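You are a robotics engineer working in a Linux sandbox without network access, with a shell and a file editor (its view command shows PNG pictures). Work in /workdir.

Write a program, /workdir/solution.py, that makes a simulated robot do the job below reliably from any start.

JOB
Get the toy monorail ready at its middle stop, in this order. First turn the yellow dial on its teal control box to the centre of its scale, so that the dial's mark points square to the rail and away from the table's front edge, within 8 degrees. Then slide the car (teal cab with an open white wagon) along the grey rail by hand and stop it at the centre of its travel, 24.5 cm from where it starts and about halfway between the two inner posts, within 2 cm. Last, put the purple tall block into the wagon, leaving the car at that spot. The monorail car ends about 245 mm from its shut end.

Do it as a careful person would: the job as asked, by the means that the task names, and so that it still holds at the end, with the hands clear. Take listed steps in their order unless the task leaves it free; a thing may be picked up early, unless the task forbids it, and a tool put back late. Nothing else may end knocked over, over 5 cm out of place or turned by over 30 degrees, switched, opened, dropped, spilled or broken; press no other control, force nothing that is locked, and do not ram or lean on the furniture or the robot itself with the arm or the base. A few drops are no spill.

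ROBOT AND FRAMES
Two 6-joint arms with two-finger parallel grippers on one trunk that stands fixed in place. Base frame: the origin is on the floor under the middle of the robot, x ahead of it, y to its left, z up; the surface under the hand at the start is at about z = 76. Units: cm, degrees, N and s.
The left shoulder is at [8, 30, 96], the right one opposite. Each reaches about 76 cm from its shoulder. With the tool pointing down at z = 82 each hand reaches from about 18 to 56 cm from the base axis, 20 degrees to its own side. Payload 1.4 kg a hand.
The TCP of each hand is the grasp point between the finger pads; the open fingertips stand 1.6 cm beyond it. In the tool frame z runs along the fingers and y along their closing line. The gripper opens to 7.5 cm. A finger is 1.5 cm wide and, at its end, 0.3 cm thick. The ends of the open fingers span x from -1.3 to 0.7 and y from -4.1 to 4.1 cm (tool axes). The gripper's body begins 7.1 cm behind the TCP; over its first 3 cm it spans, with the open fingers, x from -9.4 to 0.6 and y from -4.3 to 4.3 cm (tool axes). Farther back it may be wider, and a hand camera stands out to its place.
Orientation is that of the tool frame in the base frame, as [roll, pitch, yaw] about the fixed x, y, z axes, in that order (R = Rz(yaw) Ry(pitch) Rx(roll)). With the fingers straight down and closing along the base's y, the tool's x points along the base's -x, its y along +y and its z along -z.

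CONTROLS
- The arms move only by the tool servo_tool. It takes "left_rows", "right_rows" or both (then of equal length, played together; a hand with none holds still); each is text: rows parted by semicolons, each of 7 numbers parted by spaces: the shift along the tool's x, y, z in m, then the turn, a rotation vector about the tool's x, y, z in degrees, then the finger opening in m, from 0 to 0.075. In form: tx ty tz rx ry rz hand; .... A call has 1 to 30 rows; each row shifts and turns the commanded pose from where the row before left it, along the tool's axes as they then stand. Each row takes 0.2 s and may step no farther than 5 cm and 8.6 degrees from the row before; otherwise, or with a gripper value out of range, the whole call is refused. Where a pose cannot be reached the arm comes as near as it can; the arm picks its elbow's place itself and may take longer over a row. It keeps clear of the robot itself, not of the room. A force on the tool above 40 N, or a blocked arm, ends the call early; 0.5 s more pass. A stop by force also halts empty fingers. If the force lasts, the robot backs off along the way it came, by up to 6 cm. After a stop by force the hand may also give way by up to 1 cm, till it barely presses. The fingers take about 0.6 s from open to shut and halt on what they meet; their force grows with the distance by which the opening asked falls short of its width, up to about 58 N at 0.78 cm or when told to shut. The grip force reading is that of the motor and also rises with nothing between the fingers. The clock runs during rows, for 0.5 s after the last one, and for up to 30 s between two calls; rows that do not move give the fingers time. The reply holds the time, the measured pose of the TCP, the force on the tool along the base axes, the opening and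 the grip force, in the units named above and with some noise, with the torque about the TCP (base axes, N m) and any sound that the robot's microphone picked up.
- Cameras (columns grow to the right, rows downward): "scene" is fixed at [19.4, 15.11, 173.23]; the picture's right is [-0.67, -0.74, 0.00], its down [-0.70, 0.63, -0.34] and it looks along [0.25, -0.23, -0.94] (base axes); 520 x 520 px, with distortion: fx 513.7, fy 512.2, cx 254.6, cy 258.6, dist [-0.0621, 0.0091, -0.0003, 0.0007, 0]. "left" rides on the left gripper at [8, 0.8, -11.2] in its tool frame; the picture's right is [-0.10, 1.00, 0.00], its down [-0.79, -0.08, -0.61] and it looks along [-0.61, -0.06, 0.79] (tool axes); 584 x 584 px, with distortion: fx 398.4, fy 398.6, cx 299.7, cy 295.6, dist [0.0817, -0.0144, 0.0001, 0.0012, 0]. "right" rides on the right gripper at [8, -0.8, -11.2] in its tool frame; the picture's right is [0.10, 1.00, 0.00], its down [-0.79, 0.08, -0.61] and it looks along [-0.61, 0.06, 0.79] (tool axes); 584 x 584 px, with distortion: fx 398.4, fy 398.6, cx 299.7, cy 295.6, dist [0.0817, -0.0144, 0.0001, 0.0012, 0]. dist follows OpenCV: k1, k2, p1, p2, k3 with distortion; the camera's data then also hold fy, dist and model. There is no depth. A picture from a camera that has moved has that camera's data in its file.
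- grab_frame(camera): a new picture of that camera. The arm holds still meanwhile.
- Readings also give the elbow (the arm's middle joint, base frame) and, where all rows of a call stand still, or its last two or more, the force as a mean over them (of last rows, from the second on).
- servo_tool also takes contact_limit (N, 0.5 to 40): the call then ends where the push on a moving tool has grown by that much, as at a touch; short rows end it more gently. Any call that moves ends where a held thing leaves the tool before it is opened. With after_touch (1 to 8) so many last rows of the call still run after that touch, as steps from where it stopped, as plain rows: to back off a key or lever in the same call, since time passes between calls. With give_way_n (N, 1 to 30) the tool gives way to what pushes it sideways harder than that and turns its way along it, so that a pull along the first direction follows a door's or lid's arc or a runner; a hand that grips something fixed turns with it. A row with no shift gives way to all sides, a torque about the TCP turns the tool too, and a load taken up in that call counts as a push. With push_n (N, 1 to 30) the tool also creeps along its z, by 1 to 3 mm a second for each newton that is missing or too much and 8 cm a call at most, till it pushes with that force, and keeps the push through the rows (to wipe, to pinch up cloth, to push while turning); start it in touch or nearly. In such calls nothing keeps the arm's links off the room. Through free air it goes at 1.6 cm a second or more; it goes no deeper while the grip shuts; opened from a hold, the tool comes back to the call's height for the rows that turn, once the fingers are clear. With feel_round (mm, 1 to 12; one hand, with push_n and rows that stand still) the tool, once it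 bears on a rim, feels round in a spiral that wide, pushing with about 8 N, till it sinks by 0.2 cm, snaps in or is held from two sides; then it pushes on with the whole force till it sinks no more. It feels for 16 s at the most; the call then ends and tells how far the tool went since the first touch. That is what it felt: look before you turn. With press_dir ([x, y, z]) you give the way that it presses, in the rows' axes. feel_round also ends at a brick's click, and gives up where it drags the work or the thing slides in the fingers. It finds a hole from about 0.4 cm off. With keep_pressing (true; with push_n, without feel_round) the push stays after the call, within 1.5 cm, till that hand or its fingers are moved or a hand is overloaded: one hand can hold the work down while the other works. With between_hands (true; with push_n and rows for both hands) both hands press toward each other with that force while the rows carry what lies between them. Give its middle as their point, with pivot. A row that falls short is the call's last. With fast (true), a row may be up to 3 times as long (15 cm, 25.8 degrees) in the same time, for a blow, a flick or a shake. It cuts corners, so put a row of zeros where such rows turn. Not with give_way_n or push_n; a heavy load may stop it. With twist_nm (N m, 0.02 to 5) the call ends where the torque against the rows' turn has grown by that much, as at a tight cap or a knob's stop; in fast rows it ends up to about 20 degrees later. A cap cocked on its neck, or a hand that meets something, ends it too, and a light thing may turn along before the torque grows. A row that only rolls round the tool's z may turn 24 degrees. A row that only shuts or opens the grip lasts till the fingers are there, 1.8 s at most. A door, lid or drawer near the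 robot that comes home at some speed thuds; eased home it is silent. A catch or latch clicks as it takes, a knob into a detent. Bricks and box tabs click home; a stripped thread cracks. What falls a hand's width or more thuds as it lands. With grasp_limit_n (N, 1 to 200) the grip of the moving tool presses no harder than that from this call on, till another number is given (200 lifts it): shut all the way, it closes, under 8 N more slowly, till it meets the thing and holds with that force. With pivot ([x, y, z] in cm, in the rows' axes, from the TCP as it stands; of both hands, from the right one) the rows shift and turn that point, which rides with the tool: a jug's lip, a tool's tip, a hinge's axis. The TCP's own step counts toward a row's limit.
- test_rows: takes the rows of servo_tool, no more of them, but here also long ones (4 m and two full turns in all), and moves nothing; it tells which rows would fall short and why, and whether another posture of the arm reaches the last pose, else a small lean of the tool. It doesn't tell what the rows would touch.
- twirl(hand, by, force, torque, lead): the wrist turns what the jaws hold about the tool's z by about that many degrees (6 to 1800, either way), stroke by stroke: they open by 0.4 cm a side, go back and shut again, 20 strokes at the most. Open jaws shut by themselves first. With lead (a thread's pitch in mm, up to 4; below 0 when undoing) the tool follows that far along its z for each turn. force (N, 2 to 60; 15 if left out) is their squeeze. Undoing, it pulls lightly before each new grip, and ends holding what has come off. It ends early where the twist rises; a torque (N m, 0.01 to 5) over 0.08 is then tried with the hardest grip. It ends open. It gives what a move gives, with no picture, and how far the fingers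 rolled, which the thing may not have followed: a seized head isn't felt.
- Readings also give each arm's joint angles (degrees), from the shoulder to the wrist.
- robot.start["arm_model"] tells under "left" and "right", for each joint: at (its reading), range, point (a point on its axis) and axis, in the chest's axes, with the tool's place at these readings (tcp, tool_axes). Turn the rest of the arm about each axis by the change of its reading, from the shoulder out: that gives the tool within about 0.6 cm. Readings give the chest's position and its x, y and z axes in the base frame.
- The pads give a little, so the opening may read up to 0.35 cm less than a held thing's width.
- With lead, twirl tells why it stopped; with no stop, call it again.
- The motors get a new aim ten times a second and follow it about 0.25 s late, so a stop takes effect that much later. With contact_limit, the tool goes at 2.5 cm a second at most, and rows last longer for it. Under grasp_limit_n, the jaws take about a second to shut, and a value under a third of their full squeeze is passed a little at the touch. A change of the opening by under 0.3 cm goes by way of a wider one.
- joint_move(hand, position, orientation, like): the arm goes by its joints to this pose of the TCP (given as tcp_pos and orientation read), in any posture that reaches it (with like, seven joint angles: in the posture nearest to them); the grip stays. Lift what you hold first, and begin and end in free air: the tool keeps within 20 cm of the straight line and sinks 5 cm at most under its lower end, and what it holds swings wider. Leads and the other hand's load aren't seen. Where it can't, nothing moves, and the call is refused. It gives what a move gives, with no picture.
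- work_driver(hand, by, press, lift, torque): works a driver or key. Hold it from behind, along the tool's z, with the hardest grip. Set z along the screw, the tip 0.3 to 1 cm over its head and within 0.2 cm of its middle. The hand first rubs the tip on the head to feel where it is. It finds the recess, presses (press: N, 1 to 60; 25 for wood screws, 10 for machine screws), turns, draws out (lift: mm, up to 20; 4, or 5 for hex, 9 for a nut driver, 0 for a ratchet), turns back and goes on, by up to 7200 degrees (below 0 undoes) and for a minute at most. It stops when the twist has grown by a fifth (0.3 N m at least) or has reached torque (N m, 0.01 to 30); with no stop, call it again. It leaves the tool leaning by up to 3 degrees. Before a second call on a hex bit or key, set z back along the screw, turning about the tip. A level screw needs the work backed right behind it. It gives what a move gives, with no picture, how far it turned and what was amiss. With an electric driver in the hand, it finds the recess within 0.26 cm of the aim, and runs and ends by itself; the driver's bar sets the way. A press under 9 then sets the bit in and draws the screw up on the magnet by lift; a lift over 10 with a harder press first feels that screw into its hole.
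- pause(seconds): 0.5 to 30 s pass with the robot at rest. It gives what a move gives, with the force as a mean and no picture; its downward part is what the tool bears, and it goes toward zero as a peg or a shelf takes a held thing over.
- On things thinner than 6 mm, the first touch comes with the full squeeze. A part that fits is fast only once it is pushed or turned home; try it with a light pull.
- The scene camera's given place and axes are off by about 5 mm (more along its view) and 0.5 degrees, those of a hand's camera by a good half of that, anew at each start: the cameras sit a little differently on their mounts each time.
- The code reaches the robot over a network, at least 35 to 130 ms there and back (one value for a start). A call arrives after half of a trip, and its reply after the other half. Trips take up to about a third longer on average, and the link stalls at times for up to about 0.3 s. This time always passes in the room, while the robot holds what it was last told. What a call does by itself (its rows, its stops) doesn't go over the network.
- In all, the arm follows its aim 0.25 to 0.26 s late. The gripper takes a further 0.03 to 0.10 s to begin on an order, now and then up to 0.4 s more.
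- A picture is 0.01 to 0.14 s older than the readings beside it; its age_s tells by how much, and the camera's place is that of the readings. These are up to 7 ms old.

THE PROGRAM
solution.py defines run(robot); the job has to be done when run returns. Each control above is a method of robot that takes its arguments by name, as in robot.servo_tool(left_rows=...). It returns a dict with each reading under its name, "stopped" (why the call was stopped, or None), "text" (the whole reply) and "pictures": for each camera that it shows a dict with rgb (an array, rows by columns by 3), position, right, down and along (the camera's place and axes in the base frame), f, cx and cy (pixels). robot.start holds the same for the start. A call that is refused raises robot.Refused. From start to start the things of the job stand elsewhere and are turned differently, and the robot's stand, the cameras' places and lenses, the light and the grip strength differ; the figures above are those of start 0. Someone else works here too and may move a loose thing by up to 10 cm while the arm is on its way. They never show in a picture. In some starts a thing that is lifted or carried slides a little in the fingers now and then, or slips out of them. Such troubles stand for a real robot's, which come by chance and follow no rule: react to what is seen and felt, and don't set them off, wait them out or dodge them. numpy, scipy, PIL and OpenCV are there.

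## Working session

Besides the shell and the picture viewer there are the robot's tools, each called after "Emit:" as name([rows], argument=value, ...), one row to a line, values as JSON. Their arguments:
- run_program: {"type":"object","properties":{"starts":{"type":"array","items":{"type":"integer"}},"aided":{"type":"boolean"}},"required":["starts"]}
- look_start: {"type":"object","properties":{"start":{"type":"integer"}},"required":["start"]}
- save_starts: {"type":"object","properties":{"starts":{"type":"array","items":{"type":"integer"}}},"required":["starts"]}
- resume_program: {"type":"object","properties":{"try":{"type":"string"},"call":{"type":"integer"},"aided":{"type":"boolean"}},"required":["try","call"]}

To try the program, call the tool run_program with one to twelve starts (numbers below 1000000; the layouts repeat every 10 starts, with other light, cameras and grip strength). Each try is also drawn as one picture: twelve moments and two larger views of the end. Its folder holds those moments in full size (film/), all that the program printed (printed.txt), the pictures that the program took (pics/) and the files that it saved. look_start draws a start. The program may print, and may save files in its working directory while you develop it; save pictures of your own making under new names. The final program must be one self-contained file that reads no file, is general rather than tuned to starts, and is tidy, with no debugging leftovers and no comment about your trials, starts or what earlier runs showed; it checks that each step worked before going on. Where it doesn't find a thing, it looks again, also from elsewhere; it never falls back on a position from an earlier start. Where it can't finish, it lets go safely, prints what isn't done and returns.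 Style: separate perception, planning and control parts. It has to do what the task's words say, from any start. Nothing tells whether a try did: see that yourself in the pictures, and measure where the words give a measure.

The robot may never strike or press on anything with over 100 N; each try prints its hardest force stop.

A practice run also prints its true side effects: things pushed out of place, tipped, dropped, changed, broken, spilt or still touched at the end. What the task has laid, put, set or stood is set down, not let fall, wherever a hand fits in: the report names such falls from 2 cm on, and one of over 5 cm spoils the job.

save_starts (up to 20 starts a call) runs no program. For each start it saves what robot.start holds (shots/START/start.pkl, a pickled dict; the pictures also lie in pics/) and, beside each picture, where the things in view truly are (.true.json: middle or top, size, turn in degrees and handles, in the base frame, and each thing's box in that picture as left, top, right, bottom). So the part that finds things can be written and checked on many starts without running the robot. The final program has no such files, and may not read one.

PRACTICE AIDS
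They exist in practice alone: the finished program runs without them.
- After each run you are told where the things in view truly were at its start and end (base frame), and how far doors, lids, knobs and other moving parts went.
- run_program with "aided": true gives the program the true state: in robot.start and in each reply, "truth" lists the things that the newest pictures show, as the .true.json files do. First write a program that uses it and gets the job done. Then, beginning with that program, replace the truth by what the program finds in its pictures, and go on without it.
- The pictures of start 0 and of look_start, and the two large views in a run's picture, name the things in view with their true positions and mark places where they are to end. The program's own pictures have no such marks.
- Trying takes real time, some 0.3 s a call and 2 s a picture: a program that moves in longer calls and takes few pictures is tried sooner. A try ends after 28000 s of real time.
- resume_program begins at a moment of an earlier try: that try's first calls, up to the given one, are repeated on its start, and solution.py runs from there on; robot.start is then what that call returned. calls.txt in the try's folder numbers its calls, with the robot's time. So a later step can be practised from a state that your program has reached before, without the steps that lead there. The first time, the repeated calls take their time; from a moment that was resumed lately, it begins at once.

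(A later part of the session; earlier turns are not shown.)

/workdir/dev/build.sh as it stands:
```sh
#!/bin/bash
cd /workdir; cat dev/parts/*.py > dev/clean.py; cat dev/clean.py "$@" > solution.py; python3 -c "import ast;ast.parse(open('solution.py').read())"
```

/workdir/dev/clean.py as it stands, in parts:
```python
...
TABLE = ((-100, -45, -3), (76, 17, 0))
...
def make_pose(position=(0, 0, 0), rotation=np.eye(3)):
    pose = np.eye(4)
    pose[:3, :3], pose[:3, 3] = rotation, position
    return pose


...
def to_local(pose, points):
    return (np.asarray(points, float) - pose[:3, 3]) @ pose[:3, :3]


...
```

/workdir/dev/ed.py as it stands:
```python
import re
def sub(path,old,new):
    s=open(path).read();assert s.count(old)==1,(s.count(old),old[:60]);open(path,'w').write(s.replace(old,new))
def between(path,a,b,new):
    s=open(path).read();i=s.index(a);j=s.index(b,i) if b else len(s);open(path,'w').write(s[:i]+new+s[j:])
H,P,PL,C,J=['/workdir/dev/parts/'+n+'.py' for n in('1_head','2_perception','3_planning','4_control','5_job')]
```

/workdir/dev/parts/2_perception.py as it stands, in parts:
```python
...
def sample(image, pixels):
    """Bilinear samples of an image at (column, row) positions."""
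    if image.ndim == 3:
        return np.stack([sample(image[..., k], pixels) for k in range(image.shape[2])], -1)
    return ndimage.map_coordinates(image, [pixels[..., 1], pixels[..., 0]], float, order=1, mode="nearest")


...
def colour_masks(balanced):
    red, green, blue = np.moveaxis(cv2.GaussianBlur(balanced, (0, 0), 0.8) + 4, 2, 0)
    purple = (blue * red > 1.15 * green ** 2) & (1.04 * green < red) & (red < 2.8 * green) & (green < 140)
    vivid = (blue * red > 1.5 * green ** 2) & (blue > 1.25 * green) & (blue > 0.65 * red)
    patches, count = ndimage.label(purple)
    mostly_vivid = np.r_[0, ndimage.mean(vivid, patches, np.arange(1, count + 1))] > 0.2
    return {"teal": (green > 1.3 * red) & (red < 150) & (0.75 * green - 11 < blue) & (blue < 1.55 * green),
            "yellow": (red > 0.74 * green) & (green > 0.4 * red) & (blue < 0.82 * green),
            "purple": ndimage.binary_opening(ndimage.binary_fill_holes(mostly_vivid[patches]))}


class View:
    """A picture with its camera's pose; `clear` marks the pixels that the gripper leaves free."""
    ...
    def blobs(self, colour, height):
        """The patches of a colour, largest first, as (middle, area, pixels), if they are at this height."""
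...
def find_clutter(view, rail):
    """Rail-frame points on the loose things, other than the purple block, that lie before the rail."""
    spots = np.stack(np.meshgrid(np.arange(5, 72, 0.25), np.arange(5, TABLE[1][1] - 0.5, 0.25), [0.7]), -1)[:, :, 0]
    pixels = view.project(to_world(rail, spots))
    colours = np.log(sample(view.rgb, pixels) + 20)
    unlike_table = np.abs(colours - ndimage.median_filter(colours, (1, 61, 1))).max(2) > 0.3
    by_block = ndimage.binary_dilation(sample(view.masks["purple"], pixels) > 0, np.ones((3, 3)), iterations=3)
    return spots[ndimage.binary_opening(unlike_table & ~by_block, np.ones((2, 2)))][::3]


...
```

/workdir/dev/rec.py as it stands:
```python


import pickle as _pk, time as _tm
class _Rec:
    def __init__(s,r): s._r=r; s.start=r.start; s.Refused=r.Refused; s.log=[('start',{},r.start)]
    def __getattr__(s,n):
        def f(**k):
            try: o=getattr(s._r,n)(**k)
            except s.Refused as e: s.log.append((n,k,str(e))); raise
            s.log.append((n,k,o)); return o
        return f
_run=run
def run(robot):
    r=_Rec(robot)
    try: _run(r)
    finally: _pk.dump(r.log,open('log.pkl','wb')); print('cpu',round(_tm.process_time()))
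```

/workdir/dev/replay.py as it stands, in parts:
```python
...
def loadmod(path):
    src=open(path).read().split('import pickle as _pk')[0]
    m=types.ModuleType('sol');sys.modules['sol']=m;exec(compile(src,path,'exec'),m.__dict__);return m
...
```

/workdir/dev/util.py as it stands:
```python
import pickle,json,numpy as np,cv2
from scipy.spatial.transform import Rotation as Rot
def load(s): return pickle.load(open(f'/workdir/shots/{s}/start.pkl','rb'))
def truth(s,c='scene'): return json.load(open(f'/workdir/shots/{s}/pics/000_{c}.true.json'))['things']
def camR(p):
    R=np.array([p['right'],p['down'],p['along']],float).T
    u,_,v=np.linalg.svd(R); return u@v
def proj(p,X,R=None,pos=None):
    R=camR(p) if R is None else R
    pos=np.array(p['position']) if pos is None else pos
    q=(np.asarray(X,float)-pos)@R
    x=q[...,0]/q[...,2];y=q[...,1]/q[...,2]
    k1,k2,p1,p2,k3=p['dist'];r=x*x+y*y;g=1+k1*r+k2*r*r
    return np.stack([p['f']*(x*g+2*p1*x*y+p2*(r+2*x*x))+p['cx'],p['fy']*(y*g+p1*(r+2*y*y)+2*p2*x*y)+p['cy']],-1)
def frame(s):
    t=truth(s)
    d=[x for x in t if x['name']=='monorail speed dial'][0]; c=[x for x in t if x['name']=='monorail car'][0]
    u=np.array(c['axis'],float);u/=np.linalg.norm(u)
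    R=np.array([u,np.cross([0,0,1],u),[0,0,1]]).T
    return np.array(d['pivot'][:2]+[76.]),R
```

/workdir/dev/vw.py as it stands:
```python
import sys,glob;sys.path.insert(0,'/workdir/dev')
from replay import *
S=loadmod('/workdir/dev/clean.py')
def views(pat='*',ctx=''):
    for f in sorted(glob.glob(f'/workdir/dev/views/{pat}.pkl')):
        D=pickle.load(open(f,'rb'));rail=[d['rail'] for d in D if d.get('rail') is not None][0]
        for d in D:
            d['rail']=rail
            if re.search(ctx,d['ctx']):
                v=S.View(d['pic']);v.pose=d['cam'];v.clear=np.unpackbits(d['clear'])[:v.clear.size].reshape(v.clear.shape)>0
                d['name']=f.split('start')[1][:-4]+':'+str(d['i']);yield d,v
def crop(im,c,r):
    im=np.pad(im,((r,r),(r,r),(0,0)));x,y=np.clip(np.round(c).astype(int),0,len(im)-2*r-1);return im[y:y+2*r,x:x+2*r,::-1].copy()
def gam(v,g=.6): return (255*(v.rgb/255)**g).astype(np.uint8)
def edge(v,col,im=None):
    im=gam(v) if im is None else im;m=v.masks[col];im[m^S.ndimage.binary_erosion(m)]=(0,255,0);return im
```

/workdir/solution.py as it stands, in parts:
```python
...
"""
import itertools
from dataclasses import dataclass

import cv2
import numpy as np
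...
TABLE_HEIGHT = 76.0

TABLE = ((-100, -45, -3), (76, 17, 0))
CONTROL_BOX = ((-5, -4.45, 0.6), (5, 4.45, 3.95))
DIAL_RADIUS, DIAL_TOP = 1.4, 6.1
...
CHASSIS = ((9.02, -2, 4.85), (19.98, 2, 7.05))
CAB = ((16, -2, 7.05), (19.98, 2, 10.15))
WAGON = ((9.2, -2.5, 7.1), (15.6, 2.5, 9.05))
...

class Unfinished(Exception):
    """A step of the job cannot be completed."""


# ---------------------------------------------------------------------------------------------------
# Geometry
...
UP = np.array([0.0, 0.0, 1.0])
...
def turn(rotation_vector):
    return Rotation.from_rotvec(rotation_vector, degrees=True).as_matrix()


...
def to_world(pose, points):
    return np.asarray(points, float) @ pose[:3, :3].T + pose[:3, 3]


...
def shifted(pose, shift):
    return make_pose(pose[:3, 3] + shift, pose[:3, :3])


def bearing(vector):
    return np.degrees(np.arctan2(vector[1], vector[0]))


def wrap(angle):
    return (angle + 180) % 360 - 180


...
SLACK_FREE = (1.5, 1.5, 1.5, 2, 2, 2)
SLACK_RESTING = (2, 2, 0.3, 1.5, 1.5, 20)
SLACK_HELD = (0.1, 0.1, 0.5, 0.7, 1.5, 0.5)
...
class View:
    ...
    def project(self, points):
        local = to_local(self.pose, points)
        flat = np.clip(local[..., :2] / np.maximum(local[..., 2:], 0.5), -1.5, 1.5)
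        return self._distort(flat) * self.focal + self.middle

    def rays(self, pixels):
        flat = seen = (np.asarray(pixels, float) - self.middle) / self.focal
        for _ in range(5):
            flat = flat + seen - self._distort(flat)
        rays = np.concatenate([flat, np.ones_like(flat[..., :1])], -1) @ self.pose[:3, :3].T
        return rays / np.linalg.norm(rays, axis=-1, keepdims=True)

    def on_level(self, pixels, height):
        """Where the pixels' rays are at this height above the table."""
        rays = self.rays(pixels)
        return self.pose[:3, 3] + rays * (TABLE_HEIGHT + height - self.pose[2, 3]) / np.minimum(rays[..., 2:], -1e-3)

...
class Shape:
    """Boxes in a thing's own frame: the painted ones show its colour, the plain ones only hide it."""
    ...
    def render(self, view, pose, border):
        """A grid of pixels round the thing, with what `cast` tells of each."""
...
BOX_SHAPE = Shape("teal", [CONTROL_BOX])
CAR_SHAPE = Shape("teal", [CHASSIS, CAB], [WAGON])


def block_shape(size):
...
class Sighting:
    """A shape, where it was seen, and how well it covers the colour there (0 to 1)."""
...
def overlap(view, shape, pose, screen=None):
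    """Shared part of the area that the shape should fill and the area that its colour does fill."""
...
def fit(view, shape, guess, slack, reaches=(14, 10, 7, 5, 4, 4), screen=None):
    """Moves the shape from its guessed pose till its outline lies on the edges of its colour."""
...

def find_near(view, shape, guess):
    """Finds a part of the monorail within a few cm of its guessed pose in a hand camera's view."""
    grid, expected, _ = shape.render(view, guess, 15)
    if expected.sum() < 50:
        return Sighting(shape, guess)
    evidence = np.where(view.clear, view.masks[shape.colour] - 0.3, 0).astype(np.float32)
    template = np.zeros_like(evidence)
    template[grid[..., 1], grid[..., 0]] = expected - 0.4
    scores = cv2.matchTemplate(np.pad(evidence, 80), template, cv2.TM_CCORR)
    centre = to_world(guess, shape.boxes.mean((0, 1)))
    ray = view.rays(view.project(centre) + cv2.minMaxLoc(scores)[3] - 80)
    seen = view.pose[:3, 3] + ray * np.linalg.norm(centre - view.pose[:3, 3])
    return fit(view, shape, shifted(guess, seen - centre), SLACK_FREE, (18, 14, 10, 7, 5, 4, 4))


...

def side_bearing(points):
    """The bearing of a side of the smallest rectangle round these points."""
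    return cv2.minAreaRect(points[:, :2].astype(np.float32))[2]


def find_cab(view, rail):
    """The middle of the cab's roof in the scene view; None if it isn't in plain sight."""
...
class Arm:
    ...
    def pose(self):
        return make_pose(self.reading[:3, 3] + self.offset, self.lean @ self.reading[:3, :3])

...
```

View /workdir/dev/a.png

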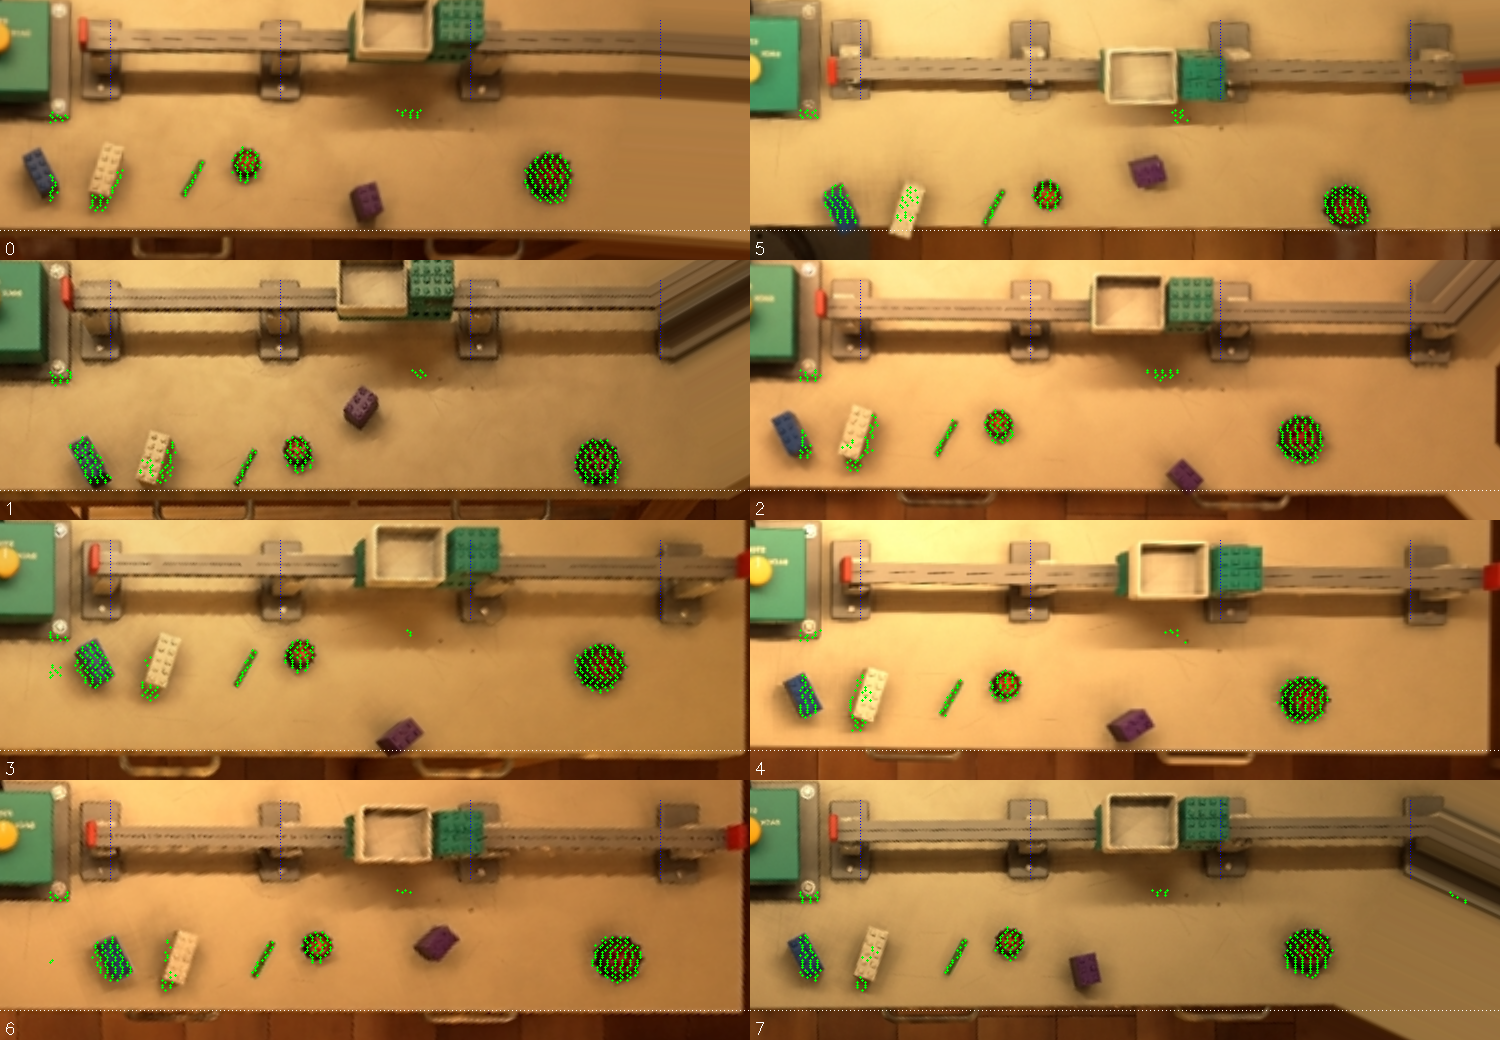

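```bash
cd /workdir && python3 - <<'EOF'
import sys;sys.path.insert(0,'dev')
from ed import *
between(P,'    vivid = (blue','    mostly_vivid','''    vivid = ndimage.binary_opening(purple & (blue * red > 1.5 * green ** 2) & (blue > 1.25 * green) & (blue > 0.65 * red))
    patches, count = ndimage.label(ndimage.binary_fill_holes(ndimage.binary_opening(purple)))
''')
sub(P,'ndimage.binary_opening(ndimage.binary_fill_holes(mostly_vivid[patches]))','mostly_vivid[patches]')
between(H,'POSTS =','\nCHASSIS','''POST_PLACES = (10, 28, 48, 68)
POSTS = [((x - 1, -1.2, 0), (x + 1, 1.2, 4.8)) for x in POST_PLACES]
FEET = [((x - 2, -4, 0), (x + 2, 4, 0.6)) for x in POST_PLACES]
''')
sub(P,'np.arange(5, TABLE[1][1] - 0.5, 0.25)','np.arange(6.5, TABLE[1][1] - 1, 0.25)')
sub(P,'.max(2) > 0.3\n','.max(2) > 0.27\n')
sub(P,'unlike_table & ~by_block,','unlike_table & ~by_block & (sample(view.clear, pixels) > 0.99),')
EOF
dev/build.sh dev/rec.py; cat > dev/t9.py <<'EOF'
import sys;sys.path.insert(0,'dev')
from vw import *
from util import load,truth,frame
A=[]
for s in sorted(int(x) for x in os.listdir('shots')):
    d=load(s);v=S.View(d['pictures']['scene']);T=S.make_pose(*frame(s));tb=[x for x in truth(s) if 'block' in x['name']][0]
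    B=v.blobs('purple',1.5);t=[b for b in B if np.linalg.norm(b[0]-tb['centre'])<3.5];f=[b for b in B if np.linalg.norm(b[0]-tb['centre'])>=3.5]
    red,green,blue=np.moveaxis(cv2.GaussianBlur(v.balanced,(0,0),.8)+4,2,0)
    vivid=S.ndimage.binary_opening((blue * red > 1.5 * green ** 2) & (blue > 1.25 * green) & (blue > 0.65 * red)&(red>1.04*green))
    if t: p=t[0][2];A.append((t[0][1],vivid[p[:,1],p[:,0]].mean(),np.median((red/green)[p[:,1],p[:,0]])))
    if len(t)!=1 or f: print(s,len(t),[(S.to_local(T,b[0])[:2],round(b[1],1)) for b in f])
print(np.percentile(A,[0,5,50,100],axis=0))
EOF
python3 dev/t9.py
```

```text
8 1 [(array([ 45.5 , -31.05]), np.float64(2.4))]
41 1 [(array([ 45.11, -32.75]), np.float64(3.5))]
49 1 [(array([ 10.72, -27.4 ]), np.float64(4.7))]
[[ 7.14  0.62  1.19]
 [ 7.65  0.66  1.24]
 [ 8.9   0.73  1.38]
 [11.41  0.83  1.56]]
```

```bash
cd /workdir && python3 - <<'EOF'
import sys;sys.path.insert(0,'dev')
from ed import *
sub(H,'import itertools\nfrom dataclasses import dataclass\n','import itertools\nfrom dataclasses import dataclass, replace\nfrom functools import lru_cache\n')
sub(H,'TABLE = ((-100, -45, -3), (76, 17, 0))','TABLE_EDGE = 17.0\nTABLE = ((-100, -20, -12), (76, TABLE_EDGE + 1.5, 0))')
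sub(H,'''class Unfinished(Exception):
    """A step of the job cannot be completed."""


''','')
sub(P,'TABLE[1][1] - 1,','TABLE_EDGE - 1,')
sub(P,'SLACK_RESTING = (2, 2, 0.3, 1.5, 1.5, 20)','SLACK_RESTING = (2, 2, 0.4, 1, 1, 20)\nSLACK_ON_TABLE = (2, 2, 0.02, 0.05, 0.05, 10)')
sub(P,'''[CHASSIS, CAB], [WAGON])
''','''[CHASSIS, CAB], [WAGON])
BOX_AND_CAR_SHAPE = Shape("teal", [CONTROL_BOX, CHASSIS, CAB], [WAGON])
''')
between(P,'def find_near','def side_bearing','''def find_near(view, shape, guess, slack=SLACK_FREE, screen=None):
    """Finds a thing within a few cm of its guessed pose in a hand camera's view, if nearly all of it is in view."""
    grid, expected, _ = shape.render(view, guess, 15)
    if expected.sum() < 50:
        return Sighting(shape, guess)
    evidence = np.where(view.clear, view.masks[shape.colour] - 0.3, 0).astype(np.float32)
    template = np.zeros_like(evidence)
    template[grid[..., 1], grid[..., 0]] = expected - 0.4
    scores = cv2.matchTemplate(np.pad(evidence, 90), template, cv2.TM_CCORR)
    centre = to_world(guess, shape.boxes.mean((0, 1)))
    ray = view.rays(view.project(centre) + cv2.minMaxLoc(scores)[3] - 90)
    seen = view.pose[:3, 3] + ray * np.linalg.norm(centre - view.pose[:3, 3])
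    thing = fit(view, shape, shifted(guess, seen - centre), slack, (18, 14, 10, 7, 5, 4, 4), screen)
    pixels = view.project(to_world(thing.pose, shape.edge_points))
    in_view = np.all((pixels >= 0) & (pixels < view.clear.shape[::-1]), axis=1)
    return thing if in_view.mean() > 0.8 else Sighting(shape, guess)


def find_monorail(view):
    """The rail frame, from the teal box that bears a yellow dial and the car at its shut end; or None."""
    for _, area, pixels in view.blobs("teal", CONTROL_BOX[1][2]):
        face = cv2.fillConvexPoly(np.zeros(view.clear.shape, np.uint8), cv2.convexHull(pixels.astype(np.int32)), 1)
        knob = ndimage.binary_erosion(face, iterations=5) & view.masks["yellow"] & (view.rgb[..., 0] > 100)
        if not 45 < area < 200 or knob.sum() < 25:
            continue
        dial = view.on_level(np.argwhere(knob).mean(0)[::-1], DIAL_TOP - 0.2)
        guesses = [make_pose((*dial[:2], TABLE_HEIGHT), turn(yaw * UP)) for yaw in range(0, 360, 3)]
        guess = max(guesses, key=lambda pose: overlap(view, CAR_SHAPE, pose))
        rail = fit(view, BOX_AND_CAR_SHAPE, guess, SLACK_ON_TABLE, (8, 6, 4, 4)).pose
        if overlap(view, BOX_SHAPE, rail) > 0.65 and overlap(view, CAR_SHAPE, rail) > 0.4:
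            return rail
    return None


''')
EOF
dev/build.sh dev/rec.py; cat > dev/t10.py <<'EOF'
import sys,time;sys.path.insert(0,'dev')
from vw import *
from util import load,truth,frame
O=loadmod('runs/007_start1/solution.py');E=[]
for s in sorted(int(x) for x in os.listdir('shots')):
    d=load(s);v=S.View(d['pictures']['scene']);T=S.make_pose(*frame(s));t=time.time()
    r=S.find_monorail(v);t=time.time()-t;o=O.find_monorail(v)
    for h in('left','right'):
        w=S.View(d['pictures'][h]);w.clear[440:]=0;q=S.find_monorail(w)
        if q is not None: print(s,h,S.to_local(T,q[:3,3]),round(S.wrap(S.bearing(q[:3,0])-S.bearing(T[:3,0])),1),end='; ')
    if r is None or o is None: print(s,r is None,o is None,end='; ');continue
    c=S.find_cab(v,r)
    if c is None: print(s,'nocab',end='; ');continue
    E.append([S.wrap(S.bearing(x[:3,0])-S.bearing(T[:3,0])) for x in(r,o)]+[S.to_local(x,c)[0]-18 for x in(r,o)]+[S.overlap(v,S.BOX_SHAPE,r),S.overlap(v,S.CAR_SHAPE,r),t])
print();print(np.percentile(E,[0,16,50,84,100],axis=0))
EOF
python3 dev/t10.py
```

```text
0 right [-0.35  0.49 -0.01] 2.8; 5 True True; 6 True True; 7 right [-0.83 -0.46 -0.  ] -2.0; 8 right [ 0.88 -0.03 -0.01] -0.0; 9 right [-0.15  0.35 -0.01] 1.3; 10 right [ 0.18  0.69 -0.  ] 3.0; 15 left [ 1.83  1.52 -0.  ] -2.8; 15 nocab; 16 True True; 20 right [-0.22  0.81  0.  ] 3.0; 23 right [-0.18  0.56 -0.  ] -1.5; 25 True True; 26 True True; 29 right [0.15 0.38 0.01] 1.1; 30 right [-0.23  0.48  0.01] 2.7; 35 nocab; 36 False True; 37 right [ 0.05 -0.43 -0.  ] -1.1; 38 right [ 0.78 -0.02  0.  ] 0.3; 39 right [-0.    0.33  0.01] 1.0; 40 right [-0.25  0.48  0.01] 2.8; 45 True True; 46 True True; 47 right [ 0.52 -0.56 -0.  ] -1.1; 49 right [-0.12  0.43  0.  ] 1.0; 50 right [-0.45  0.41  0.01] 2.7; 55 True True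; 56 True True; 57 right [-0.73 -0.16 -0.  ] -0.8; 58 right [ 0.67  0.29 -0.  ] -0.2; 59 right [0.36 0.3  0.01] 1.1; 
[[-0.55 -1.53 -0.2  -0.36  0.7   0.6   0.55]
 [-0.13 -0.18 -0.13 -0.18  0.85  0.72  0.64]
 [ 0.3   0.26 -0.07 -0.07  0.87  0.83  0.74]
 [ 0.86  0.59  0.    0.05  0.89  0.92  0.8 ]
 [ 2.02  1.14  0.19  0.31  0.9   0.95  1.23]]
```

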